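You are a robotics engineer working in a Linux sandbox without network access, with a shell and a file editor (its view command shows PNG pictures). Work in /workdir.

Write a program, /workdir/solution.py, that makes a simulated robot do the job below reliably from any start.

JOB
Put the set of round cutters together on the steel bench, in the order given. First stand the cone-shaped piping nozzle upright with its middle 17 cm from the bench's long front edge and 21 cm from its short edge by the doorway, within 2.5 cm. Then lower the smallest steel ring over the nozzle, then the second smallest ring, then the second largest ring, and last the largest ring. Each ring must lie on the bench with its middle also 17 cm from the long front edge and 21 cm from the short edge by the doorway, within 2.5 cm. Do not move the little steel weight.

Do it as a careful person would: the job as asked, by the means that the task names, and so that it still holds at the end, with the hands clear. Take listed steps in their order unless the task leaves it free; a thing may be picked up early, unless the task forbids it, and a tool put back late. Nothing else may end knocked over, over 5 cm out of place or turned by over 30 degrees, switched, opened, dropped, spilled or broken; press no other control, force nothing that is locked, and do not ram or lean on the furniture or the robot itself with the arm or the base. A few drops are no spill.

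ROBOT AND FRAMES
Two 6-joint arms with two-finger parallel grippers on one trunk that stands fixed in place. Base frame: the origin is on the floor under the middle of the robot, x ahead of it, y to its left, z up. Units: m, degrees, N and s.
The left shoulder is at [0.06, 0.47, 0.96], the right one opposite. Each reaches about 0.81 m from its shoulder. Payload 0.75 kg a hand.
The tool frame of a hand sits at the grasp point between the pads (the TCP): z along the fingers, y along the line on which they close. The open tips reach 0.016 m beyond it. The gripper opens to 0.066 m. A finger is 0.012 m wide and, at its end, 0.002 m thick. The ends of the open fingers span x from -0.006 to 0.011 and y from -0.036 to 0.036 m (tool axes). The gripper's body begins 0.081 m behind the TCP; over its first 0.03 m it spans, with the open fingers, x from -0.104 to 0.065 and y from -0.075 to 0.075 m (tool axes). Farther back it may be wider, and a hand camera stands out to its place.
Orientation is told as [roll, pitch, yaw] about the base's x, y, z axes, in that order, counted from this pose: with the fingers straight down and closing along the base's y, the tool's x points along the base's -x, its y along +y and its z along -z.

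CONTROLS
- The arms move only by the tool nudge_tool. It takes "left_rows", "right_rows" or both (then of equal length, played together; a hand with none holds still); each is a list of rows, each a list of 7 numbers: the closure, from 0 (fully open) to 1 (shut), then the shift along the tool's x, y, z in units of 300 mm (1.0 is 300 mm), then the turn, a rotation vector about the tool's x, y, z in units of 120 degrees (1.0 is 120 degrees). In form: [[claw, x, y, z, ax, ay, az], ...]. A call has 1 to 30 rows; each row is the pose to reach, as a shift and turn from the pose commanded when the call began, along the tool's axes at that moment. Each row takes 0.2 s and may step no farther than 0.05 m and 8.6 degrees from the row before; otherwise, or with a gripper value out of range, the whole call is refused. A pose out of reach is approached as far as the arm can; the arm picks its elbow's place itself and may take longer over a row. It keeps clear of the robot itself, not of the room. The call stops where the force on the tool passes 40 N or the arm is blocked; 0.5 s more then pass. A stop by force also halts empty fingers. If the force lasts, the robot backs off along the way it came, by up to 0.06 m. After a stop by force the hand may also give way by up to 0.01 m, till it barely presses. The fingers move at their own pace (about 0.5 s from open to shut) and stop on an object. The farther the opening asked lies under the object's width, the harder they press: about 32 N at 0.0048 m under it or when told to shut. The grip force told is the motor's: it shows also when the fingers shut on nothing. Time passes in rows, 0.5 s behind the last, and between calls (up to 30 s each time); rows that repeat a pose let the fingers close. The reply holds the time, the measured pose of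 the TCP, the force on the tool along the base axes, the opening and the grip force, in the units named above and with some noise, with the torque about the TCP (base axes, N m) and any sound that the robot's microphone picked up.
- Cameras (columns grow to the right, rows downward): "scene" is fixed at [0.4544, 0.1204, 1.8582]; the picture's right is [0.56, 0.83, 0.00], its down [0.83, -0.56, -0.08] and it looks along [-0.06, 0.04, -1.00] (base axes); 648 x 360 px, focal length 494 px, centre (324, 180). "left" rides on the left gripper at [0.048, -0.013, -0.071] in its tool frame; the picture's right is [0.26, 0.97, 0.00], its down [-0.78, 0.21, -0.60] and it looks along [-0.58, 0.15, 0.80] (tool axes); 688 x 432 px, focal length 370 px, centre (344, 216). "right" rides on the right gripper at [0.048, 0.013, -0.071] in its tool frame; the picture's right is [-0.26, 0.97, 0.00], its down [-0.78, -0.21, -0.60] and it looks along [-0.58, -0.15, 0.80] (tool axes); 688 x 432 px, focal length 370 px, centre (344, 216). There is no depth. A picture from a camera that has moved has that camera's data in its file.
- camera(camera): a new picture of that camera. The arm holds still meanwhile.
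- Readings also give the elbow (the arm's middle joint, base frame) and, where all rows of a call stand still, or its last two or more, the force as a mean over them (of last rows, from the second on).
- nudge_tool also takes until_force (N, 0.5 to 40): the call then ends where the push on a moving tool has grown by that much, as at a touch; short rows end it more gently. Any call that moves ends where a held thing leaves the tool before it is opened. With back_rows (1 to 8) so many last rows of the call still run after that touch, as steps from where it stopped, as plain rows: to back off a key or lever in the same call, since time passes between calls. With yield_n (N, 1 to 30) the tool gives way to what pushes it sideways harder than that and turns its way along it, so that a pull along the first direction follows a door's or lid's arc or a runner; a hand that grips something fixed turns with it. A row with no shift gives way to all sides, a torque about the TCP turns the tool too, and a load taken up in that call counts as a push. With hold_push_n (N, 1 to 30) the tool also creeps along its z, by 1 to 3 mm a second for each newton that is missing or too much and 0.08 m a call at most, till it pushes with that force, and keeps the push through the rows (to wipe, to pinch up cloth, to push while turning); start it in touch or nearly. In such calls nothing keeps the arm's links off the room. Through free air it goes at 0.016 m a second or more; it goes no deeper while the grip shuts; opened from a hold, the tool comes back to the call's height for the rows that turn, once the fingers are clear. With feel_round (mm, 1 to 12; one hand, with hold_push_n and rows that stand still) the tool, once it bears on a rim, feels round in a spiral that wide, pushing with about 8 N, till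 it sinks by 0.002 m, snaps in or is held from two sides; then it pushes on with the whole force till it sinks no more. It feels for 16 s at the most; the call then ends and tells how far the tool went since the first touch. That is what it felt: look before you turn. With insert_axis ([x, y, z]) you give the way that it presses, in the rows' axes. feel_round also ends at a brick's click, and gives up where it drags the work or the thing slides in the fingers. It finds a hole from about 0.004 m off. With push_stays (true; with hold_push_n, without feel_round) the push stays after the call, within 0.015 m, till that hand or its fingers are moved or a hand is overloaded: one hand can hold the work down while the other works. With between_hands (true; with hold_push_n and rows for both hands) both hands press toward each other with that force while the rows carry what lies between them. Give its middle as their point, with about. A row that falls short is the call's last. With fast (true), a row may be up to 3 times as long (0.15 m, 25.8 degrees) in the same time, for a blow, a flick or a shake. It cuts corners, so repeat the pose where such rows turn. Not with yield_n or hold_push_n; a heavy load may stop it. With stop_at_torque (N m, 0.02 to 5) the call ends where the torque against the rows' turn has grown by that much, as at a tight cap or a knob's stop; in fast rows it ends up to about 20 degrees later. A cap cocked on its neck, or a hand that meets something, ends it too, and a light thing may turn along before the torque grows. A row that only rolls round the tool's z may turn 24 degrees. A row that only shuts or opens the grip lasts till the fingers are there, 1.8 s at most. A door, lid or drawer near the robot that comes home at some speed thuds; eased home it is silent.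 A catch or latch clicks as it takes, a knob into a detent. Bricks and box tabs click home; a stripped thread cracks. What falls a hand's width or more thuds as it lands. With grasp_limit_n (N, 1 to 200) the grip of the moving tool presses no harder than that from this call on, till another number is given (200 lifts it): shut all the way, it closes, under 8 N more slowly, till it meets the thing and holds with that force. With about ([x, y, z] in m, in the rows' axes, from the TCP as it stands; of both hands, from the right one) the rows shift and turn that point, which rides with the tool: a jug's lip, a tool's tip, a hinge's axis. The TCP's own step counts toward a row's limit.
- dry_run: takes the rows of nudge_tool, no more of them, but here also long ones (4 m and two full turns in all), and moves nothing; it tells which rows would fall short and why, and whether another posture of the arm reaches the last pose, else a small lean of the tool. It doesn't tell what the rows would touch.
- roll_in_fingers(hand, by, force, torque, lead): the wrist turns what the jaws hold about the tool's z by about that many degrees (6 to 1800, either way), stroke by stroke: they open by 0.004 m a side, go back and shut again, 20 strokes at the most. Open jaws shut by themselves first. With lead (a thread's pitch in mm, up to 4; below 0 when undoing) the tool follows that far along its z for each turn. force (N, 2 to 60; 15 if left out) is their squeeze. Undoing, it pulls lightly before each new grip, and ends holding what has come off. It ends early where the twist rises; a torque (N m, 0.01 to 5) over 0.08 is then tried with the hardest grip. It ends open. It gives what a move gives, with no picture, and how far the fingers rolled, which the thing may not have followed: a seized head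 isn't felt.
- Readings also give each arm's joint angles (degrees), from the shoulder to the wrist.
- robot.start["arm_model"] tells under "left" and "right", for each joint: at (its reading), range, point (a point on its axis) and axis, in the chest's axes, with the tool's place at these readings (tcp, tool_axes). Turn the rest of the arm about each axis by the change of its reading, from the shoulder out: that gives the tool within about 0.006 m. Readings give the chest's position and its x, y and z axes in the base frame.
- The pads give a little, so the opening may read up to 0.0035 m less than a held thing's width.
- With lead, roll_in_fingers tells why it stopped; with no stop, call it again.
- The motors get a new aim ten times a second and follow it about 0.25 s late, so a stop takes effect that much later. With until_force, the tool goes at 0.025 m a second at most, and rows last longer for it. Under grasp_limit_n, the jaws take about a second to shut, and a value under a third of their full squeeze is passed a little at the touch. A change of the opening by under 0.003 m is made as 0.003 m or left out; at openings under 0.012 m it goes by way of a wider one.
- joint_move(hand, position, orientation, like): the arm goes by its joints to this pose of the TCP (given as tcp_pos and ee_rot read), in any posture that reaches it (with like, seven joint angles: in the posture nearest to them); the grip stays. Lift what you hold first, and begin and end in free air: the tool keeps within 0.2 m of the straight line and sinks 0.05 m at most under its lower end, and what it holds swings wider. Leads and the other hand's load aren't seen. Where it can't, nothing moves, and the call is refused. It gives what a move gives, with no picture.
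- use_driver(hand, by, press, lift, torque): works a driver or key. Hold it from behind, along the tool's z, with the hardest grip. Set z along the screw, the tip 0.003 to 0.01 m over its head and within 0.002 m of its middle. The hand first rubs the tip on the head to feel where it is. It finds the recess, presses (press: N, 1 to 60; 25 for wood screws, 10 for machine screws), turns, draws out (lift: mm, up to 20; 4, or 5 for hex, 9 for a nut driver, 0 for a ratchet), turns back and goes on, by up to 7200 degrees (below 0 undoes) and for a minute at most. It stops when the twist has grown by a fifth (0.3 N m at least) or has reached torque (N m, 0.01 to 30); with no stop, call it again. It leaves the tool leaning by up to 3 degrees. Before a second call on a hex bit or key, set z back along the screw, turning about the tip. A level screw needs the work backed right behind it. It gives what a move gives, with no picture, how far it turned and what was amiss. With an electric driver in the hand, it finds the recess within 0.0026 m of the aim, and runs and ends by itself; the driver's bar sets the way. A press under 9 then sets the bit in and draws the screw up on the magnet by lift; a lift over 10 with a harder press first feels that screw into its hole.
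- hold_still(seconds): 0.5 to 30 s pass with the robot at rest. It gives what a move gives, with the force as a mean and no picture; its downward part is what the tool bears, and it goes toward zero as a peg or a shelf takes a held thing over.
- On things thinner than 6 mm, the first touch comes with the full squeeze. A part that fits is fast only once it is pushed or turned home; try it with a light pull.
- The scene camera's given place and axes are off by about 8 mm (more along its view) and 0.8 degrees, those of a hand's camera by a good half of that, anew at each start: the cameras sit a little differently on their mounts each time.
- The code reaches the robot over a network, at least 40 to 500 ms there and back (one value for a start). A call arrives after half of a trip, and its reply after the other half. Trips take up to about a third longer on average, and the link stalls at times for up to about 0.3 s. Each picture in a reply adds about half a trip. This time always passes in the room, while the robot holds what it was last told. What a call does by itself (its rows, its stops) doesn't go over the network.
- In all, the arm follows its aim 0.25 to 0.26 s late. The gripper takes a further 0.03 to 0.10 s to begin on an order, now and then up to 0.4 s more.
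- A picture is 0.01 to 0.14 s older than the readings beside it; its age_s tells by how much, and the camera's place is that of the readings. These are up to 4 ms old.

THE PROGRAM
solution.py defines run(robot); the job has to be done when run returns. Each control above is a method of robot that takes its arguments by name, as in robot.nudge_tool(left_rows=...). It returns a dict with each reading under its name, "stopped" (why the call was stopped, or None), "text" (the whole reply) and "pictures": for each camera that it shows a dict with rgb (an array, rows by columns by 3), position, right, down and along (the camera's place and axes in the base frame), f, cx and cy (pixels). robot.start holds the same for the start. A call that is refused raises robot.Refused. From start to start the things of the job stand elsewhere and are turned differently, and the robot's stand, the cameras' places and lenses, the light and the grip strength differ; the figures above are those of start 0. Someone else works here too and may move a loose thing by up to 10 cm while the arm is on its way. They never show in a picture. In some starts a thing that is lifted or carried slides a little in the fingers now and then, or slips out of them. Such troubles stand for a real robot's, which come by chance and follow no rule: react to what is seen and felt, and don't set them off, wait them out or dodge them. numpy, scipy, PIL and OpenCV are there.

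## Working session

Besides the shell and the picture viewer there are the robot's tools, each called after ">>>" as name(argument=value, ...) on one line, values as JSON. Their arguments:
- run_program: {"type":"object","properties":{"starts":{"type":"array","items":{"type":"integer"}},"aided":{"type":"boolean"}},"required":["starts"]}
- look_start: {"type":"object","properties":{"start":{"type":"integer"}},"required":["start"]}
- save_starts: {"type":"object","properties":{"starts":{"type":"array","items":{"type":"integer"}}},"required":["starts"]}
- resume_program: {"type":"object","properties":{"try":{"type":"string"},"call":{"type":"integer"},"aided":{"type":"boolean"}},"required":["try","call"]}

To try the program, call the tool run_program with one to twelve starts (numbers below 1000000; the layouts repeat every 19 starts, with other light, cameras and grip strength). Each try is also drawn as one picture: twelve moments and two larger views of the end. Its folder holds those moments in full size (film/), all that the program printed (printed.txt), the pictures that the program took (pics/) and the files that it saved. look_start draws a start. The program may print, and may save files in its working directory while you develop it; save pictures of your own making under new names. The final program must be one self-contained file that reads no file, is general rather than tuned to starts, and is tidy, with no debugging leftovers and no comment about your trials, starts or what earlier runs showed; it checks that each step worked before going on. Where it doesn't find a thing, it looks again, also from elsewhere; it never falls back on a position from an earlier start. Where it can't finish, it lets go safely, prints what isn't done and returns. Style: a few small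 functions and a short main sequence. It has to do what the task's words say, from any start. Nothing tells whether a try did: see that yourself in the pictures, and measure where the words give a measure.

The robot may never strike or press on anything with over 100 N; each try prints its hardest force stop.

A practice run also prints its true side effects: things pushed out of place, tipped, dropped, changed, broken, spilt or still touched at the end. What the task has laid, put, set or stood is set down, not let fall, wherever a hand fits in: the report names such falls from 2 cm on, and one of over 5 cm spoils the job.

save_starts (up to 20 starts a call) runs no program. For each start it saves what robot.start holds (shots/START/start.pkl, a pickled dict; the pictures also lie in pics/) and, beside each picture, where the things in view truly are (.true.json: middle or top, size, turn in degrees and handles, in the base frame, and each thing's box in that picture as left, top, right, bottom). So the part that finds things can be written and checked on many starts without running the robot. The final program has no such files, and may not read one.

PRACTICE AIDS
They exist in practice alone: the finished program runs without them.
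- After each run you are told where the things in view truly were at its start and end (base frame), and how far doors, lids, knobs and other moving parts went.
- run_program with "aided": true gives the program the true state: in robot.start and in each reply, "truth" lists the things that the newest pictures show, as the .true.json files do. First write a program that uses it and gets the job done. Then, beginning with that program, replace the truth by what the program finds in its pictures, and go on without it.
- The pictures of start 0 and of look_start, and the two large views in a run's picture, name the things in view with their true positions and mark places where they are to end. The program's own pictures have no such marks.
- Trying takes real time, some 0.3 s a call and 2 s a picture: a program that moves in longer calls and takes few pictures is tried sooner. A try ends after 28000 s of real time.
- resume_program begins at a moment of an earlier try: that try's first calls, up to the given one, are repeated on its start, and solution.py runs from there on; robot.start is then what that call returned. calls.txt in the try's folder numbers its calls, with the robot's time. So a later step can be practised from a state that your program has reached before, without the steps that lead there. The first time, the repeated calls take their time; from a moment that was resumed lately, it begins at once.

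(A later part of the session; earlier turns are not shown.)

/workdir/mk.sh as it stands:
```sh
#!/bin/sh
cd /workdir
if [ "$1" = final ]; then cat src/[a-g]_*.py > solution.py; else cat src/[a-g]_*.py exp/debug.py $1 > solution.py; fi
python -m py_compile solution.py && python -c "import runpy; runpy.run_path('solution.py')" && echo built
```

```bash
cd /workdir; cat src/e_plan.py src/f_job.py
```

```text
# ---------------------------------------------------------------- planning

def is_wide(shape):
    """Rings too wide for the hand are pinched by their wall."""
    return 2 * shape.radius > Arm.SPAN - 0.006


def gape(shape):
    """How far the fingers open to take a shape."""
    return 0.028 if is_wide(shape) else min(Arm.SPAN, 2 * shape.radius + 0.018)


def hold_of(shape, tilt, side):
    """The pose of a gripped thing in the tool's axes; the cone is met by the middle of the fingers' ends, not by a corner."""
    axes = hand_axes(0, tilt)
    if is_wide(shape):
        return Pose([0, side * (shape.radius - shape.wall / 2), shape.height - 0.008] - axes @ [0.004, 0, 0.016], axes).inverse()
    back = np.interp(tilt, (-55, -30, 30, 55), (0, -0.004, 0.004, 0)) if shape is NOZZLE else 0
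    return Pose([-back, 0, 0.02] - axes @ [0.004, 0, 0.009], axes).inverse()


def holding(hold, pose, axes):
    """The tool pose, near these axes, that has a held thing at a pose, whatever its spin."""
    trim = np.cross((axes @ hold.axes)[:, 2], pose.axes[:, 2])
    axes = turn(unit(trim) * np.interp(np.linalg.norm(trim), (0.035, 0.22, 0.23), (0, 0.2, 0))) @ axes
    return Pose(pose.place - axes @ hold.place, axes)


def hover(place, axes):
    """A tool pose from which the hand's camera sees a place on the bench well."""
    pose = Pose(place + 0.015 * UP, axes) @ Pose([0.03, 0, -0.09])
    return pose.moved(UP * max(0, place[2] + 0.085 - pose.place[2]))


def hand_parts(opening):
    return np.array(Arm.BODY + [part for finger in Fingers.BOXES for part in Fingers(opening).both(finger)])


def clearance(tool, parts, points):
    """How near the hand comes to any of the points on its way in; its fingertips may come nearer to the bench than its body."""
    local = tool.local(points)[:, None]
    gaps = np.maximum(np.maximum(parts.min(1) - [0, 0, 0.08] - local, local - parts.max(1)), 0)
    heights = tool.carry(parts)[..., 2].min(1) - BENCH_Z
    return min(np.sqrt((gaps ** 2).sum(2).min()), heights[:len(Arm.BODY)].min() - 0.004, heights.min() + 0.012)


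def stances(arms, shape, pose, things):
    """For each arm, tilt and side of the grip: the hand's ways to hold a thing at a pose, as (strain, spin, axes)."""
    points = np.vstack([other.skin(Pose(place)) for other, place in things if apart(place, pose.place) < 0.25] + [UP])
    parts, place, floor = hand_parts(gape(shape)), below(shape.middle(pose)), shape.bottom(pose) - 0.006
    leaning = Pose(pose.place, turn(-righting(pose.axes)))
    frames = [leaning @ Pose(np.zeros(3), yawed(bearing(pose.axes[:, 2]) + yaw)) for yaw in range(0, 360, 10)]
    ways = {}
    for tilt, side in itertools.product(range(-155, 156, 5), (1, -1) if is_wide(shape) else (0,)):
        grip = hold_of(shape, tilt, side).inverse()
        tools = [tool for tool in (frame @ grip for frame in frames)
                 if tool.axes[2, 0] < 0.72 and tool.axes[2, 2] < -0.49 and tool.carry(parts)[..., 2].min() > floor]
        for arm, tool in itertools.product(arms, tools):
            looking = hover(place, tool.axes)
            strain = arm.strain(tool.moved(0.05 * UP), aloft(tool), aloft(looking))
            if strain < np.inf and clearance(looking, parts, points) > 0.008:
                closeness = max(0, 1 - clearance(tool, parts, points) / 0.016)
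                strain += 12 * closeness ** 2 + 30 * closeness ** 8
                ways.setdefault((arm, tilt, side), []).append((strain, arm.posture(tool) @ [1, 0, 0, 0, 0, -1], tool.axes))
    return {way: sorted(choices, key=lambda choice: choice[0])[:8] for way, choices in ways.items()}


def blindness(arm, tilt, side):
    """How badly the hand's camera sees the nest through a ring that is held in this way."""
    behind_finger = side == {'left': -1, 'right': 1}[arm.side]
    return min(12, (max(0, tilt + (25 if behind_finger else 10)) / 10) ** 2) + 1.5 * behind_finger


class Plan:
    """The easiest way to carry a shape from one pose to another in one grip; a fallen thing may be stood up aslant."""

    def __init__(self, shape, start, taking, end, putting, nests):
        self.shape, self.start, self.end, self.nests, self.strain = shape, start, end, nests, np.inf
        threads = nests and shape in RINGS
        slants = (0, 20, -20) if lean(start.axes) > 60 > lean(end.axes) and not threads else (0,)
        for ((arm, tilt, side), takes), slant in itertools.product(taking.items(), slants):
            extra = blindness(arm, tilt, side) * threads + abs(slant) / 10
            for take, put in itertools.product(takes, putting.get((arm, tilt + slant, side), [])):
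                strain = take[0] + put[0] + extra + ((take[1] - put[1]) / 120) ** 2
                if strain < self.strain and abs(take[1] - put[1]) < 170:
                    self.strain, self.arm, self.tilt, self.side = strain, arm, tilt, side
                    self.taking, self.putting = take[2], put[2]
        self.effort = self.strain + 2 + 5 * apart(start.place, end.place)


def stopovers(survey, shape, start):
    """Poses in which a thing may be put down on its way: upright, or if it has fallen also lying another way."""
    poses = [Pose(place) for place in survey.free]
    if lean(start.axes) > 60:
        places = [below(shape.middle(start))] + sorted(survey.free, key=lambda place: place[0])[:6:2]
        poses += [shape.resting(place, lean(start.axes), heading) for place in places for heading in range(0, 360, 40)]
    return poses


def wary(ways, failures):
    """The ways to hold a thing, with more strain on those that are like a plan that failed."""
    def doubt(arm, tilt, side):
        return sum(0.3 + 0.5 * (abs(tilt - plan.tilt) < 10 and side == plan.side) for plan in failures if plan.arm is arm)
    return {way: [(strain + doubt(*way), *rest) for strain, *rest in choices] for way, choices in ways.items()}


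def plan_move(arms, survey, shape, start, aside, failures):
    """A plan that takes a thing to the nest, or to a free place if it is to go aside or has to change grips there."""
    things, nest = survey.others(shape, start.place), Pose(survey.nest)
    taking = wary(stances(arms, shape, start, things), [plan for plan in failures if plan.shape is shape])
    putting = stances(arms, shape, nest, survey.others(shape, start.place, nest=False))
    direct = Plan(shape, start, taking, nest, putting, True)
    choices = [(np.inf if aside else direct.strain, direct)]
    if taking and choices[0][0] > 8:
        stops = [(stop, stances(arms, shape, stop, things)) for stop in stopovers(survey, shape, start)]
        rest = [Plan(shape, *stop, nest, putting, True).strain for stop in stops]
        hops = np.array([[Plan(shape, *stop, *other, False).effort if other is not stop else 0 for other in stops] for stop in stops])
        for _ in range(2 * bool(stops)):
            rest = (hops + rest).min(1)
        firsts = [Plan(shape, start, taking, *stop, False) for stop in stops]
        choices += [(first.effort + more, first) for first, more in zip(firsts, rest)]
    cost, plan = min(choices, key=lambda choice: choice[0])
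    if cost == np.inf:
        raise Trouble(f'the {shape.name} is out of reach')
    return plan


# ---------------------------------------------------------------- looking with the hand

# How far off a guess may be: metres level and upward, and degrees of lean.
ANYWHERE, ROUGH, NEAR, CLOSE = (0.03, 0.008, 10), (0.016, 0.011, 3), (0.007, 0.004, 2), (0.003, 0.003, 1.5)
ON_BENCH, FLAT, BESIDE, NUDGED = (0.016, 0.005, 1), (0.016, 0.003, 1), (0.004, 0.0005, 0.1), (0.0015, 0.001, 0.1)
HELD, SLID, HOME, DROPPED = (0.003, 0.003, 3), (0.005, 0.005, 10), (0.006, 0.0015, 0.7), (0.02, 0.003, 7)


def sighting(view, shape, guess, doubt):
    return find(view, shape, guess, (*doubt, 20 if shape is NOZZLE else 0.01))


def sight(view, shape, guess, doubt, share=0.15, support=0.45):
    """The pose of a shape near a guess, or None if the picture does not show it there."""
    seen = sighting(view, shape, guess, doubt)
    plain = seen.support > support and seen.share > share
    return seen.pose if plain and abs(seen.pose.place[2] - guess.place[2]) < 0.002 + 2 * doubt[1] else None


def sight_again(view, shape, guess):
    """Find a shape once more from close by; reflections on the nozzle may have made it seem smaller and farther off."""
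    if shape is NOZZLE:
        nearer = guess.moved(0.01 * unit(view.camera.place - guess.place))
        guess = max(guess, nearer, key=lambda pose: sighting(view, shape, pose, CLOSE).score)
    return sight(view, shape, guess, CLOSE)


def nested(shape):
    """A shape as it shows in the nest."""
    return shape if shape is NOZZLE else Nest([(shape, Pose(np.zeros(3)))])


def is_false_nozzle(view, pose):
    """Whether what was taken for the nozzle looks more like the weight or the flank of a ring."""
    spot = Pose(NOZZLE.middle(pose) * [1, 1, 0] + UP * NOZZLE.bottom(pose))
    support = sighting(view, NOZZLE, pose, CLOSE).support
    rivals = [(shape, sight(view, shape, spot, ROUGH if shape in RINGS else NEAR, 0.5, support))
              for shape in [WEIGHT] + RINGS * int(support < 0.7)]
    return any(rival and apart(rival.place, spot.place) < shape.radius + 0.004 for shape, rival in rivals)


def is_false_ring(view, ring, pose):
    """Whether what was taken for a ring looks more like a larger one that lies farther off."""
    ray = pose.carry(UP * ring.height) - view.camera.place
    own, *larger = (sighting(view, other, pose.moved(ray * (other.radius / ring.radius - 1)), HELD).support
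                    for other in RINGS[RINGS.index(ring):][:2])
    return any(support > own + 0.035 for support in larger)


def ways_to_lie(shape, place):
    return [Pose(place)] + [shape.resting(place, leaning, heading) for leaning in shape.leanings for heading in range(0, 360, 30)]


def likeliest(sightings):
    """The pose of the best sighting, or None if none is plain."""
    plain = [seen for seen in sightings if seen.score > 0.25 and seen.share > 0.5]
    return max(plain, key=lambda seen: seen.score).pose if plain else None


def seek(view, shape, place):
    """The pose of a shape on the bench about a place, however it has come to lie, or None."""
    sightings = [sighting(view, shape, guess, ANYWHERE) for guess in ways_to_lie(shape, place)]
    return likeliest(seen for seen in sightings if abs(shape.bottom(seen.pose) - place[2]) < 0.02)


def seek_at_nest(view, ring, place):
    """The pose of a ring that lies round the nest, on it or beside it, or None."""
    def is_borne(pose):
        most = NOZZLE.height if apart(ring.middle(pose), place) < ring.radius + 0.005 else 0.008
        return -0.005 < ring.bottom(pose) - place[2] < most
    home = sighting(view, nested(ring), Pose(place), HOME)
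    guesses = ways_to_lie(ring, place) + [Pose(place + ring.height * UP)] if home.support < 0.75 else []
    sightings = [home] + [sighting(view, ring, guess, DROPPED) for guess in guesses]
    return likeliest(seen for seen in sightings if is_borne(seen.pose))


def views_of(arm, place, axes):
    """Pictures of a place on the bench, from one side and then from another."""
    for shift in ([0, 0, 0], [0.012, 0.025, -0.04]):
        arm.travel(hover(place, axes) @ Pose(shift))
        yield arm.look()


def inspect(arm, shape, expected, axes):
    """Find a shape where it is expected or near there; tells its pose as the arm has it, or None."""
    guess = expected.moved(arm.offset)
    place = below(shape.middle(guess)) + arm.offset[2] * UP
    for view in views_of(arm, place, axes):
        pose = sight(view, shape, guess, ROUGH, 0.5) or seek(view, shape, place)
        if pose and not (is_false_nozzle(view, pose) if shape is NOZZLE else is_false_ring(view, shape, pose)):
            return arm.level_by(pose)
    return None


def read_nest(arm, placed, place, axes):
    """Look at the things that were put together; tells the pose of each one that is there, from the outermost in."""
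    best, doubts = {}, (FLAT if placed[-1] in RINGS else ON_BENCH, ON_BENCH)
    for view, doubt in zip(views_of(arm, place + arm.offset, axes), doubts):
        found, guess = {}, Pose(place + arm.offset)
        for shape in placed[::-1]:
            pose = sight(view, nested(shape), guess, BESIDE if found else doubt, 0.15 if found else 0.5)
            if pose:
                found[shape] = guess = pose
                view.screens.append((shape, pose))
            elif not found:
                break
        best = max(best, found, key=len)
        if len(best) == len(placed):
            break
    return best


def follow_nest(view, found, doubt):
    """Find the nest again, first as a whole and then its outermost thing by itself; tells the new poses."""
    outer, before = next(iter(found.items()))
    parts = [(shape, before.inverse() @ pose) for shape, pose in found.items()]
    whole = sight(view, Nest(parts), before, doubt, 0.1)
    if whole is None:
        raise Trouble('the nest is not seen through the ring in the hand')
    return {shape: whole @ at for shape, at in parts} | {outer: sight(view, nested(outer), whole, NUDGED) or whole}


# ---------------------------------------------------------------- handling

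class Carry:
    """One thing on its way in one hand."""
    OVER_RINGS, OVER_TIP = 0.04, NOZZLE.height + 0.014
    LIGHT, FIRM = 7, 200  # newtons of grip; a hard squeeze can shoot the cone out of the fingers

    def __init__(self, plan, others):
        self.plan, self.arm, self.shape, self.axes = plan, plan.arm, plan.shape, plan.putting
        self.hold, self.origin, self.height = hold_of(plan.shape, plan.tilt, plan.side), None, self.OVER_RINGS
        if any(other is NOZZLE and off_path(place, plan.start.place, plan.end.place) < plan.shape.radius + 0.02
               for other, place in others):
            self.height = self.OVER_TIP

    @property
    def pose(self):
        return self.arm.tool @ self.hold

    def at(self, pose, height=0.0, axes=None):
        """The tool pose that has the thing so high over a pose."""
        return holding(self.hold, pose.moved(height * UP), self.axes if axes is None else axes)

    def grasp(self, pose):
        """The tool pose that grips the thing at a pose, with the fingertips off the bench."""
        tool = self.at(pose, 0, self.plan.taking)
        room = tool.carry(hand_parts(gape(self.shape)))[..., 2].min() - self.shape.bottom(pose)
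        return tool.moved(UP * max(0, 0.001 - room))

    def take(self, pose):
        """Grip the thing that was seen at a pose, and lift it."""
        arm, shape = self.arm, self.shape
        arm.grip(gape(shape))
        arm.travel(self.grasp(pose) @ Pose([0, 0, -0.045]))
        arm.settle(self.grasp(pose) @ Pose([0, 0, -0.03]), within=0.003)
        pose = sight_again(arm.look(), shape, pose)
        if pose is None:
            raise Trouble(f'the {shape.name} is no longer where it was')
        arm.settle(self.grasp(pose), within=0.002)
        arm.grip(0, grasp_limit_n=self.LIGHT if shape is NOZZLE else self.FIRM)
        if not self.gripped():
            raise Trouble(f'the fingers did not get the {shape.name}')
        self.origin, self.hold = pose, arm.tool.inverse() @ pose
        arm.move(arm.tool.moved(self.height * UP), pace=0.015)

    def gripped(self):
        """Whether the fingers stand as far apart as the thing is thick; once it is lifted, it may have slid."""
        width = 2 * self.shape.radius
        least = width * 0.8 - 0.01 if self.origin or self.shape is NOZZLE else width - 0.008
        least, most = (0.0005, 0.007) if is_wide(self.shape) else (least, width + 0.003)
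        return least < self.arm.opening < most

    def check(self):
        """See how the thing sits in the fingers; tells the picture."""
        view = self.arm.look()
        held, slid = (sighting(view, self.shape, self.pose, doubt) for doubt in (HELD, SLID))
        seen = slid if slid.score > held.score + 0.025 else held
        if seen.support < 0.3 or not self.gripped():
            raise Trouble(f'the {self.shape.name} is not seen in the hand')
        self.hold = self.arm.tool.inverse() @ seen.pose
        view.screens.append((self.shape, seen.pose))
        return view

    def sink(self, tool):
        """Go down to a tool pose in short steps; tells whether nothing bore the thing on the way."""
        left, before = self.arm.tool.place[2] - tool.place[2], np.inf
        while 0.0025 < left < before - 0.002:
            self.arm.move(tool.moved(UP * max(0, left - 0.005)), pace=0.005)
            left, before = self.arm.tool.place[2] - tool.place[2], left
        return left < 0.005

    def touch_down(self):
        """Sink straight down till the bench bears the thing."""
        if self.sink(self.arm.tool.moved(-0.04 * UP)):
            raise Trouble(f'the {self.shape.name} finds no support')

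    def set_down(self, pose):
        """Carry the thing to a pose and set it on the bench."""
        self.arm.move(*self.arm.way(self.arm.tool, self.at(pose, self.height)))
        self.check()
        self.arm.settle(self.at(pose, 0.016), within=0.002)
        self.touch_down()

    def bring_over(self, nest, inner):
        """Carry a ring up to the nest, and then over the nozzle's tip."""
        short = nest.moved((self.shape.radius + inner.radius + 0.01) * unit(self.origin.place - nest.place))
        self.arm.move(*self.arm.way(self.arm.tool, self.at(short, self.height)), self.at(short, self.OVER_TIP))
        self.check()
        self.arm.move(self.at(short, self.OVER_TIP), self.at(nest, self.OVER_TIP), pace=0.015)

    def look_through(self, found, doubt):
        """See the ring and, through it, the things of the nest; tells their poses."""
        found = follow_nest(self.check(), found, doubt)
        if lean(next(iter(found.values())).axes.T @ self.pose.axes) > LEVEL:
            raise Trouble(f'the {self.shape.name} has turned in the fingers')
        return found

    def thread(self, rim, found):
        """Sink a ring past a rim, a pinched one till the fingertips are just above that; tells whether it went, and level."""
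        tool = self.at(rim, -0.02)
        if is_wide(self.shape):
            tool = tool.moved(UP * (rim.place[2] + 0.002 - tool.carry(Fingers.BLADE)[:, 2].min()))
        if not self.sink(tool):
            return False
        view = self.arm.look()
        view.screens += found.items()
        return lean((sight(view, self.shape, self.pose, SLID, support=0.65) or rim).axes) < LEVEL

    def lower_over(self, found):
        """Lower a ring round the things of the nest; where it catches, lift it and come down a little turned and aside."""
        inner = next(iter(found))
        self.bring_over(found[inner], inner)
        for count in range(7):
            found = self.look_through(found, NEAR)
            self.sink(self.at(found[inner], inner.height + 0.008))
            found = self.look_through(found, CLOSE)
            if self.thread(found[inner].moved(yawed(144 * count) @ [0.0004 * count, 0, inner.height]), found):
                return None if is_wide(self.shape) else self.touch_down()
            turned = yawed((12, -12, 0)[count % 3]) @ self.plan.putting
            self.axes = turned if self.arm.strain(self.at(found[inner], 0, turned)) < np.inf else self.plan.putting
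            self.arm.move(self.at(found[inner], self.OVER_TIP), pace=0.015)
        raise Trouble(f'the {self.shape.name} does not go over the {inner.name}')

    def put_away(self):
        """Set the thing where it came from, or aside if it did not stand there, as long as the fingers have it."""
        if self.origin and self.gripped():
            pose, axes = (self.origin, self.plan.taking) if self.plan.nests else (self.plan.end.moved(self.arm.offset), None)
            raised = self.arm.tool.moved(UP * max(0, self.OVER_TIP + pose.place[2] - self.pose.place[2]))
            self.arm.move(raised, *self.arm.way(raised, self.at(pose, self.OVER_TIP, axes)), self.at(pose, 0.02, axes), pace=0.015)
            self.touch_down()

    def let_go(self):
        self.arm.grip(max(self.arm.opening, 0.014 if is_wide(self.shape) else gape(self.shape)))
        self.arm.move(self.arm.tool @ Pose([0, 0, -0.05]), pace=0.015)
        self.arm.grip(Arm.SPAN)


# ---------------------------------------------------------------- the job

class Job:
    """What has been put together so far, and where the other things were last seen or looked for in vain."""

    def __init__(self, robot):
        self.robot, self.first_view, self.corner, self.viewpoint = robot, None, None, None
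        self.placed, self.in_place, self.failed = [], [], []
        self.arms = [Arm(robot, side) for side in ('left', 'right')]
        self.unused, self.last, self.misses, self.slack = set(self.arms), {}, [], 0.008
        for arm in self.arms:
            arm.calibrate(robot.start['pictures'][arm.side])

    def survey(self):
        """Park the arms and look at the bench from above."""
        for arm in self.arms:
            arm.park()
        view = View(self.robot.camera(camera='scene')['pictures']['scene'])
        for link in self.arms[0].links() + self.arms[1].links():
            view.block(link, 2)
        self.corner, self.first_view = self.corner or find_corner(view), self.first_view or view
        return Survey(view, self.first_view, self.corner, self.placed)

    def lead(self, survey, shape):
        """The most likely pose of a shape among those that were searched least; where the hand keeps failing comes later."""
        last = self.last.get(shape, Pose(survey.goal))
        spots = [Pose(place) for place in survey.places_of(shape)]
        near = [spot for spot in spots if apart(spot.place, last.place) < 0.12 or shape not in self.last]
        round_about = [Pose(below(last.place) + yawed(yaw) @ [far, 0, 0]) for far in (0.08, 0.18) for yaw in range(0, 360, 60)]
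        poses = near[:2 * (lean(last.axes) < LEVEL)] + [last] + near + spots
        poses.sort(key=lambda pose: sum(apart(pose.place, plan.start.place) < 0.03 for plan in self.failed) // 2)
        poses += [pose for pose in round_about if (self.corner.local(pose.place)[:2] > 0.02).all()]
        return min(poses, key=lambda pose: sum(apart(pose.place, miss) < 0.015 for miss in self.misses))

    def align(self, arm, offset):
        """Note how far an arm's readings lie from the picture from above; an arm not used so far is taken to be alike."""
        self.unused -= {arm}
        for each in self.unused | {arm}:
            each.offset = offset

    def locate(self, survey, shape, aside):
        """Find a shape with a hand's camera; tells the plan for it and its pose as that arm has it."""
        expected = self.lead(survey, shape)
        self.misses.append(expected.place)
        for _ in range(3):
            on_nest = bool(self.placed) and apart(shape.middle(expected), survey.nest) < shape.radius + self.placed[-1].radius
            plan = plan_move(self.arms, survey, shape, expected, aside or on_nest, self.failed)
            arm = plan.arm
            next(other for other in self.arms if other is not arm).park()
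            pose = inspect(arm, shape, expected, plan.taking)
            if pose is None or not survey.allows(shape, pose.moved(-arm.offset)):
                break
            if not on_nest:
                self.align(arm, np.r_[arm.offset[:2], shape.bottom(pose) - BENCH_Z])
            seen = self.last[shape] = pose.moved(-arm.offset)
            alike = lean(expected.axes.T @ seen.axes) < LEVEL
            surveyed = any(np.array_equal(expected.place, place) for place in survey.places_of(shape))
            if alike and np.linalg.norm(seen.place - expected.place) < 0.022:
                self.align(arm, pose.place - expected.place if surveyed else arm.offset)
                self.misses.clear()
                return plan, pose
            if alike and surveyed and not self.placed and np.linalg.norm(pose.place - expected.place) < 0.055:
                self.align(arm, pose.place - expected.place)
                self.misses.clear()
                raise Trouble(f'the cameras differ on the place of the {shape.name}; looking again')
            expected = seen
        raise Trouble(f'the {shape.name} is not where it seemed to be')

    def check_nest(self, survey):
        """See that all that was placed still lies together; tells the pose of each, from the outermost in."""
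        arm, axes = self.viewpoint
        found = read_nest(arm, self.placed, survey.nest, axes)
        if not found or len(self.placed) == 2 > len(found):
            lost = self.placed[0 if found else -1]
            self.placed, self.last[lost] = ORDER[:ORDER.index(lost)], Pose(survey.nest)
            raise Trouble(f'the {lost.name} is not in its place')
        self.align(arm, found[self.placed[-1]].place - survey.nest)
        self.in_place = [shape for shape, pose in found.items() if apart(pose.place - arm.offset, survey.goal) < TOLERANCE]
        return found

    def confirm(self, survey, ring):
        """See how a ring lies that was let go at the nest, and count it as placed if it lies round that."""
        arm, axes = self.viewpoint
        place = survey.nest + arm.offset
        pose = next(filter(None, (seek_at_nest(view, ring, place) for view in views_of(arm, place, axes))), None)
        if pose:
            self.last[ring] = pose.moved(-arm.offset)
            self.placed += [ring] * survey.is_home(self.last[ring])

    def move(self, survey, plan, pose):
        """Take a thing that was seen at a pose to where the plan has it end."""
        shape, found = plan.shape, None
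        if plan.nests and self.placed:
            self.viewpoint = plan.arm, plan.putting
            found = self.check_nest(survey)
        carry = Carry(plan, survey.others(shape, plan.start.place, not plan.nests))
        try:
            carry.take(pose)
            if found:
                carry.lower_over(found)
            else:
                carry.set_down(plan.end.moved(plan.arm.offset))
                self.placed += [shape] * plan.nests
        except Trouble:
            self.failed.append(plan)
            carry.put_away()
            raise
        finally:
            if carry.origin:
                self.last[shape] = Pose(below(shape.middle(carry.pose) - plan.arm.offset))
            carry.let_go()
            if found and apart(self.last[shape].place, survey.nest) < 0.06:
                self.confirm(survey, shape)

    def step(self):
        """Look at the bench and do the next thing that is to do."""
        survey = self.survey()
        if self.placed == [NOZZLE] and apart(survey.nest, survey.goal) > self.slack:
            self.placed, self.slack = [], self.slack + 0.002
        elif self.placed == ORDER:
            self.check_nest(survey)
        else:
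            due = ORDER[len(self.placed)]
            shape = survey.in_way_of(due) or due
            plan, pose = self.locate(survey, shape, shape is not due)
            if shape is due and survey.is_home(pose.moved(-plan.arm.offset)):
                self.placed.append(shape)
            else:
                self.move(survey, plan, pose)


def attempt(robot, action):
    """Do something and tell of any trouble on the way."""
    try:
        action()
    except (Trouble, robot.Refused) as trouble:
        print(f'Trouble: {trouble}')


def run(robot):
    job, furthest, in_vain = Job(robot), 0, 0
    while len(job.in_place) < len(ORDER) and in_vain < PATIENCE:
        attempt(robot, job.step)
        in_vain = 0 if len(job.placed) > furthest else in_vain + 1
        furthest = max(furthest, len(job.placed))
    for arm in job.arms:
        attempt(robot, arm.park)
    missing = [shape.name for shape in ORDER if shape not in job.in_place]
    print(f'Not done. Not seen in place: {", ".join(missing)}.' if missing else 'Done.')
```

```bash
cd /workdir; ./mk.sh final && cp solution.py old/final_048.py && rm -rf old/src13 && cp -r src old/src13; wc -l solution.py; grep -n "open(\|pickle\|truth\|debug" solution.py
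```

```text
built
1323 solution.py
```

>>> run_program(starts=[95,96,97,98,99,100,101,102,103,104,105,106])

```text
start 95: the program ran to its end; ended at 470 s after 200 calls; force stops 0; side effects: none; picture: runs/048_start95/film.png
truly, at the start (base frame, m): star piping nozzle middle [0.546, 0.296, 0.921], turned -176.0 degrees; main bench top [1.039, 0.403, 0.9], turned -45.0 degrees; pastry ring middle [0.654, 0.233, 0.915], turned 44.0 degrees; pastry ring middle [0.431, 0.106, 0.915], turned -43.0 degrees; pastry ring middle [0.494, 0.052, 0.915], turned 42.0 degrees; pastry ring middle [0.398, 0.033, 0.915], turned -45.0 degrees; bench scraper middle [0.604, 0.005, 0.911], turned -55.0 degrees; test weight middle [0.67, 0.32, 0.913], turned -45.0 degrees
truly, at the end (base frame, m): star piping nozzle middle [0.484, 0.164, 0.921], turned -167.0 degrees; pastry ring middle [0.484, 0.165, 0.915], turned 3.0 degrees; pastry ring middle [0.484, 0.164, 0.915], turned -13.0 degrees; pastry ring middle [0.483, 0.164, 0.915], turned 52.0 degrees; pastry ring middle [0.484, 0.163, 0.915], turned -46.0 degrees
Done.

start 96: the program ran to its end; ended at 982 s after 262 calls; force stops 0; side effects: none; picture: runs/048_start96/film.png
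truly, at the start (base frame, m): star piping nozzle middle [0.513, 0.316, 0.921], turned -28.0 degrees; pastry ring middle [0.554, 0.179, 0.915], turned -152.0 degrees; pastry ring middle [0.383, 0.171, 0.915], turned -45.0 degrees; pastry ring middle [0.44, 0.086, 0.915], turned 116.0 degrees; pastry ring middle [0.361, 0.038, 0.915], turned 136.0 degrees; test weight middle [0.652, 0.369, 0.913], turned -45.0 degrees; bench scraper middle [0.586, 0.054, 0.911], turned -55.0 degrees
truly, at the end (base frame, m): star piping nozzle middle [0.477, 0.151, 0.921], turned -16.0 degrees; pastry ring middle [0.481, 0.152, 0.915], turned -173.0 degrees; pastry ring middle [0.481, 0.151, 0.915], turned -63.0 degrees; pastry ring middle [0.481, 0.149, 0.915], turned 119.0 degrees; pastry ring middle [0.48, 0.148, 0.915], turned 160.0 degrees
Trouble: the left arm stopped in row 5 (left hand): the held thing left the tool; the commanded pose is now the measured one
Trouble: something is in the way of the left hand
Trouble: the 74 mm ring is not where it seemed to be
Trouble: the 74 mm ring is not where it seemed to be
Trouble: the 74 mm ring is not where it seemed to be
Done.

start 97: the program ran to its end; ended at 805 s after 359 calls; force stops 0; side effects: none; picture: runs/048_start97/film.png
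truly, at the start (base frame, m): star piping nozzle middle [0.601, 0.077, 0.921], turned -14.0 degrees; main bench top [1.02, -0.3, 0.9], turned -90.0 degrees; pastry ring middle [0.631, -0.129, 0.915], turned -40.0 degrees; pastry ring middle [0.37, -0.032, 0.915], turned -90.0 degrees; pastry ring middle [0.37, -0.152, 0.915], turned -90.0 degrees; pastry ring middle [0.305, -0.092, 0.915], turned -90.0 degrees; bench scraper middle [0.431, -0.258, 0.911], turned -100.0 degrees; dome bonbon mould middle [0.44, -0.462, 0.912], turned -180.0 degrees; mixing bowl middle [0.64, -0.312, 0.938], turned -180.0 degrees; rubber spatula middle [0.507, -0.611, 0.906], turned -176.0 degrees; test weight middle [0.7, -0.082, 0.913], turned -90.0 degrees
truly, at the end (base frame, m): star piping nozzle middle [0.465, -0.064, 0.921], turned -12.0 degrees; main bench top [1.02, -0.3, 0.9], turned -90.0 degrees; pastry ring middle [0.461, -0.068, 0.915], turned -86.0 degrees; pastry ring middle [0.459, -0.068, 0.915], turned -89.0 degrees; pastry ring middle [0.461, -0.068, 0.915], turned -55.0 degrees; pastry ring middle [0.46, -0.069, 0.915], turned -127.0 degrees; dome bonbon mould middle [0.44, -0.462, 0.912], turned -180.0 degrees; bench scraper middle [0.431, -0.258, 0.911], turned -100.0 degrees; rubber spatula middle [0.507, -0.611, 0.906], turned -176.0 degrees
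Trouble: the nest is not seen through the ring in the hand
Trouble: the 74 mm ring does not go over the 64 mm ring
Trouble: the 74 mm ring is not where it seemed to be
Trouble: the 74 mm ring is not where it seemed to be
Done.

start 98: the program ran to its end; ended at 373 s after 180 calls; force stops 0; side effects: none; picture: runs/048_start98/film.png
truly, at the start (base frame, m): star piping nozzle middle [0.513, 0.388, 0.921], turned 108.0 degrees; main bench top [1.004, 0.438, 0.9], turned -45.0 degrees; pastry ring middle [0.491, 0.152, 0.915], turned -164.0 degrees; pastry ring middle [0.379, 0.154, 0.915], turned 38.0 degrees; pastry ring middle [0.448, 0.076, 0.915], turned -45.0 degrees; pastry ring middle [0.349, 0.046, 0.915], turned 46.0 degrees; test weight middle [0.631, 0.359, 0.913], turned -45.0 degrees
truly, at the end (base frame, m): star piping nozzle middle [0.442, 0.205, 0.921], turned 107.0 degrees; main bench top [1.004, 0.438, 0.9], turned -45.0 degrees; pastry ring middle [0.442, 0.208, 0.915], turned 145.0 degrees; pastry ring middle [0.441, 0.209, 0.915], turned 30.0 degrees; pastry ring middle [0.442, 0.208, 0.915], turned -37.0 degrees; pastry ring middle [0.443, 0.207, 0.915], turned 34.0 degrees; test weight middle [0.631, 0.359, 0.913], turned -45.0 degrees
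Done.

start 99: the program ran to its end; ended at 477 s after 198 calls; force stops 0; side effects: none; picture: runs/048_start99/film.png
truly, at the start (base frame, m): star piping nozzle middle [0.58, 0.024, 0.921], turned 97.0 degrees; main bench top [1.02, -0.3, 0.9], turned -90.0 degrees; pastry ring middle [0.633, -0.154, 0.915], turned -129.0 degrees; pastry ring middle [0.37, -0.057, 0.915], turned -90.0 degrees; pastry ring middle [0.37, -0.177, 0.915], turned -90.0 degrees; pastry ring middle [0.305, -0.117, 0.915], turned -90.0 degrees; bench scraper middle [0.431, -0.283, 0.911], turned -100.0 degrees; dome bonbon mould middle [0.44, -0.487, 0.912], turned -180.0 degrees; mixing bowl middle [0.64, -0.337, 0.938], turned -180.0 degrees; test weight middle [0.7, -0.107, 0.913], turned -90.0 degrees
truly, at the end (base frame, m): star piping nozzle middle [0.465, -0.071, 0.921], turned 56.0 degrees; main bench top [1.02, -0.3, 0.9], turned -90.0 degrees; pastry ring middle [0.466, -0.07, 0.915], turned -149.0 degrees; pastry ring middle [0.466, -0.071, 0.915], turned -85.0 degrees; pastry ring middle [0.466, -0.072, 0.915], turned -47.0 degrees; pastry ring middle [0.468, -0.072, 0.915], turned -115.0 degrees; dome bonbon mould middle [0.44, -0.487, 0.912], turned -180.0 degrees; bench scraper middle [0.431, -0.283, 0.911], turned -100.0 degrees; rubber spatula middle [0.507, -0.636, 0.906], turned -176.0 degrees; turner middle [0.53, -0.632, 1.266], turned 90.0 degrees; mixing bowl middle [0.64, -0.337, 0.938], turned -180.0 degrees
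Done.

start 100: the program ran to its end; ended at 1463 s after 381 calls; force stops 0; side effects: ring tipped; ring tipped; ring on the floor; ring on the floor; ring was dropped, not set down; ring was dropped, not set down; picture: runs/048_start100/film.png
truly, at the start (base frame, m): star piping nozzle middle [0.685, 0.11, 0.921], turned 120.0 degrees; pastry ring middle [0.636, -0.023, 0.915], turned 1.0 degrees; pastry ring middle [0.484, -0.066, 0.915], turned 164.0 degrees; pastry ring middle [0.528, -0.146, 0.915], turned -45.0 degrees; pastry ring middle [0.44, -0.15, 0.915], turned -45.0 degrees; bench scraper middle [0.646, -0.178, 0.911], turned -55.0 degrees
truly, at the end (base frame, m): star piping nozzle middle [0.577, -0.057, 0.921], turned 136.0 degrees; pastry ring middle [0.572, -0.053, 0.915], turned 65.0 degrees; pastry ring middle [0.57, -0.052, 0.915], turned 137.0 degrees; pastry ring middle [0.253, -0.38, 0.03], turned -134.0 degrees; pastry ring middle [0.208, -0.333, 0.015], turned -44.0 degrees
Trouble: the right arm stopped in row 5 (right hand): the held thing left the tool; the commanded pose is now the measured one
Trouble: the 74 mm ring is not where it seemed to be
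Trouble: the 74 mm ring is not where it seemed to be
Trouble: the 74 mm ring is out of reach
Trouble: the 74 mm ring is out of reach
Trouble: the 74 mm ring is not where it seemed to be
Trouble: something is in the way of the right hand
Trouble: the 74 mm ring is not where it seemed to be
Trouble: something is in the way of the right hand
Trouble: the 74 mm ring is out of reach
Trouble: the 74 mm ring is out of reach
Trouble: the 74 mm ring is not where it seemed to be
Trouble: the 74 mm ring is not where it seemed to be
Trouble: the 74 mm ring is out of reach
Trouble: the 74 mm ring is not where it seemed to be
Trouble: the 74 mm ring is not where it seemed to be
Trouble: the 74 mm ring is not where it seemed to be
Trouble: the 74 mm ring is not where it seemed to be
Trouble: the 74 mm ring is not where it seemed to be
Trouble: the 74 mm ring is not where it seemed to be
Not done. Not seen in place: 74 mm ring.

start 101: the program ran to its end; ended at 415 s after 176 calls; force stops 0; side effects: none; picture: runs/048_start101/film.png
truly, at the start (base frame, m): star piping nozzle middle [0.594, 0.023, 0.921], turned -39.0 degrees; pastry ring middle [0.522, -0.103, 0.915], turned 144.0 degrees; pastry ring middle [0.434, -0.031, 0.915], turned 10.0 degrees; pastry ring middle [0.42, -0.124, 0.915], turned -90.0 degrees; pastry ring middle [0.355, -0.064, 0.915], turned -90.0 degrees; bench scraper middle [0.481, -0.23, 0.911], turned -100.0 degrees; dome bonbon mould middle [0.49, -0.434, 0.912], turned -180.0 degrees; mixing bowl middle [0.69, -0.284, 0.938], turned -180.0 degrees
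truly, at the end (base frame, m): star piping nozzle middle [0.51, -0.025, 0.921], turned -79.0 degrees; pastry ring middle [0.507, -0.025, 0.915], turned 132.0 degrees; pastry ring middle [0.506, -0.025, 0.915], turned 39.0 degrees; pastry ring middle [0.505, -0.024, 0.915], turned -110.0 degrees; pastry ring middle [0.504, -0.025, 0.915], turned -111.0 degrees; dome bonbon mould middle [0.49, -0.434, 0.912], turned -180.0 degrees; bench scraper middle [0.481, -0.23, 0.911], turned -100.0 degrees; rubber spatula middle [0.557, -0.583, 0.906], turned -176.0 degrees; turner middle [0.58, -0.582, 1.266], turned 90.0 degrees
Done.

start 102: the program ran to its end; ended at 439 s after 202 calls; force stops 0; side effects: none; picture: runs/048_start102/film.png
truly, at the start (base frame, m): star piping nozzle middle [0.586, 0.319, 0.921], turned 99.0 degrees; pastry ring middle [0.513, 0.107, 0.915], turned 97.0 degrees; pastry ring middle [0.354, 0.099, 0.915], turned -45.0 degrees; pastry ring middle [0.438, 0.014, 0.915], turned -45.0 degrees; pastry ring middle [0.35, 0.011, 0.915], turned -45.0 degrees; bench scraper middle [0.556, -0.018, 0.911], turned -55.0 degrees; test weight middle [0.622, 0.297, 0.913], turned -45.0 degrees
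truly, at the end (base frame, m): star piping nozzle middle [0.456, 0.134, 0.921], turned 85.0 degrees; pastry ring middle [0.462, 0.134, 0.915], turned 92.0 degrees; pastry ring middle [0.461, 0.136, 0.915], turned -18.0 degrees; pastry ring middle [0.462, 0.136, 0.915], turned -43.0 degrees; pastry ring middle [0.463, 0.136, 0.915], turned -45.0 degrees
Done.

start 103: the program ran to its end; ended at 351 s after 170 calls; force stops 0; side effects: none; picture: runs/048_start103/film.png
truly, at the start (base frame, m): star piping nozzle middle [0.459, 0.291, 0.921], turned 55.0 degrees; pastry ring middle [0.582, 0.24, 0.915], turned -3.0 degrees; pastry ring middle [0.344, 0.18, 0.915], turned -45.0 degrees; pastry ring middle [0.429, 0.095, 0.915], turned -45.0 degrees; pastry ring middle [0.34, 0.091, 0.915], turned -45.0 degrees; bench scraper middle [0.546, 0.063, 0.911], turned -55.0 degrees; test weight middle [0.612, 0.378, 0.913], turned -45.0 degrees
truly, at the end (base frame, m): star piping nozzle middle [0.479, 0.169, 0.921], turned 56.0 degrees; pastry ring middle [0.482, 0.166, 0.915], turned 25.0 degrees; pastry ring middle [0.483, 0.167, 0.915], turned -57.0 degrees; pastry ring middle [0.482, 0.167, 0.915], turned -36.0 degrees; pastry ring middle [0.482, 0.169, 0.915], turned -35.0 degrees; test weight middle [0.612, 0.378, 0.913], turned -45.0 degrees
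Done.

start 104: the program ran to its end; ended at 397 s after 192 calls; force stops 0; side effects: none; picture: runs/048_start104/film.png
truly, at the start (base frame, m): star piping nozzle middle [0.535, -0.154, 0.921], turned 167.0 degrees; pastry ring middle [0.594, -0.215, 0.915], turned 175.0 degrees; pastry ring middle [0.339, -0.135, 0.915], turned 174.0 degrees; pastry ring middle [0.32, -0.237, 0.915], turned -90.0 degrees; pastry ring middle [0.231, -0.17, 0.915], turned -84.0 degrees; bench scraper middle [0.381, -0.343, 0.911], turned -100.0 degrees; dome bonbon mould middle [0.39, -0.547, 0.912], turned -180.0 degrees; mixing bowl middle [0.59, -0.397, 0.938], turned -180.0 degrees; rubber spatula middle [0.457, -0.696, 0.906], turned -176.0 degrees
truly, at the end (base frame, m): star piping nozzle middle [0.417, -0.221, 0.921], turned 167.0 degrees; pastry ring middle [0.417, -0.221, 0.915], turned -175.0 degrees; pastry ring middle [0.417, -0.222, 0.915], turned -177.0 degrees; pastry ring middle [0.418, -0.222, 0.915], turned -104.0 degrees; pastry ring middle [0.417, -0.223, 0.915], turned -99.0 degrees; bench scraper middle [0.381, -0.343, 0.911], turned -100.0 degrees; dome bonbon mould middle [0.39, -0.547, 0.912], turned -180.0 degrees; rubber spatula middle [0.457, -0.696, 0.906], turned -176.0 degrees; mixing bowl middle [0.59, -0.397, 0.938], turned -180.0 degrees; turner middle [0.48, -0.782, 1.266], turned 90.0 degrees
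Done.

start 105: the program ran to its end; ended at 459 s after 202 calls; force stops 0; side effects: none; picture: runs/048_start105/film.png
truly, at the start (base frame, m): star piping nozzle middle [0.588, 0.328, 0.921], turned -178.0 degrees; pastry ring middle [0.61, 0.091, 0.915], turned 56.0 degrees; pastry ring middle [0.482, 0.077, 0.915], turned 51.0 degrees; pastry ring middle [0.53, -0.007, 0.915], turned -45.0 degrees; pastry ring middle [0.442, -0.011, 0.915], turned -45.0 degrees; test weight middle [0.714, 0.276, 0.913], turned -45.0 degrees; bench scraper middle [0.648, -0.039, 0.911], turned -55.0 degrees
truly, at the end (base frame, m): star piping nozzle middle [0.513, 0.132, 0.921], turned 165.0 degrees; pastry ring middle [0.514, 0.131, 0.915], turned 15.0 degrees; pastry ring middle [0.515, 0.132, 0.915], turned 13.0 degrees; pastry ring middle [0.516, 0.131, 0.915], turned -20.0 degrees; pastry ring middle [0.516, 0.132, 0.915], turned -29.0 degrees
Done.

start 106: the program ran to its end; ended at 462 s after 208 calls; force stops 0; side effects: none; picture: runs/048_start106/film.png
truly, at the start (base frame, m): star piping nozzle middle [0.52, 0.252, 0.921], turned 101.0 degrees; pastry ring middle [0.652, 0.185, 0.915], turned -91.0 degrees; pastry ring middle [0.445, 0.106, 0.915], turned -128.0 degrees; pastry ring middle [0.502, 0.021, 0.915], turned -45.0 degrees; pastry ring middle [0.399, 0.0, 0.915], turned 142.0 degrees; bench scraper middle [0.62, -0.011, 0.911], turned -55.0 degrees
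truly, at the end (base frame, m): star piping nozzle middle [0.556, 0.098, 0.921], turned 90.0 degrees; pastry ring middle [0.558, 0.098, 0.915], turned -121.0 degrees; pastry ring middle [0.559, 0.098, 0.915], turned -128.0 degrees; pastry ring middle [0.559, 0.099, 0.915], turned -40.0 degrees; pastry ring middle [0.558, 0.099, 0.915], turned 175.0 degrees
Trouble: the nest is not seen through the ring in the hand
Trouble: the 74 mm ring is no longer where it was
Done.
```

```bash
cd /workdir; cat meas.py; ls runs/048_start100 runs/048_start100/film; cat runs/048_start100/printed.txt; wc -l runs/048_start100/calls.txt; ls runs/048_start100/pics | wc -l
```

```text
import sys,re
from util import *
# usage: meas.py < pasted "start: x y x y ..." lines
for line in sys.stdin:
    s,*v=line.split(); s=int(s); v=np.array(v,float).reshape(-1,2)
    T,c,ex,ey=layout(s); g=(c+.17*ex+.21*ey)[:2]
    print(s,'goal',g.round(3),'mm off',(np.linalg.norm(v-g,axis=1)*1000).round().astype(int))
runs/048_start100:
calls.txt
film
film.png
pics
printed.txt
solution.py

runs/048_start100/film:
00_0s.png
01_67s.png
02_149s.png
03_240s.png
04_401s.png
05_592s.png
06_733s.png
07_846s.png
08_994s.png
09_1146s.png
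10_1385s.png
11_1463s.png
Trouble: the right arm stopped in row 5 (right hand): the held thing left the tool; the commanded pose is now the measured one
Trouble: the 74 mm ring is not where it seemed to be
Trouble: the 74 mm ring is not where it seemed to be
Trouble: the 74 mm ring is out of reach
Trouble: the 74 mm ring is out of reach
Trouble: the 74 mm ring is not where it seemed to be
Trouble: something is in the way of the right hand
Trouble: the 74 mm ring is not where it seemed to be
Trouble: something is in the way of the right hand
Trouble: the 74 mm ring is out of reach
Trouble: the 74 mm ring is out of reach
Trouble: the 74 mm ring is not where it seemed to be
Trouble: the 74 mm ring is not where it seemed to be
Trouble: the 74 mm ring is out of reach
Trouble: the 74 mm ring is not where it seemed to be
Trouble: the 74 mm ring is not where it seemed to be
Trouble: the 74 mm ring is not where it seemed to be
Trouble: the 74 mm ring is not where it seemed to be
Trouble: the 74 mm ring is not where it seemed to be
Trouble: the 74 mm ring is not where it seemed to be
Not done. Not seen in place: 74 mm ring.
381 runs/048_start100/calls.txt
228
```

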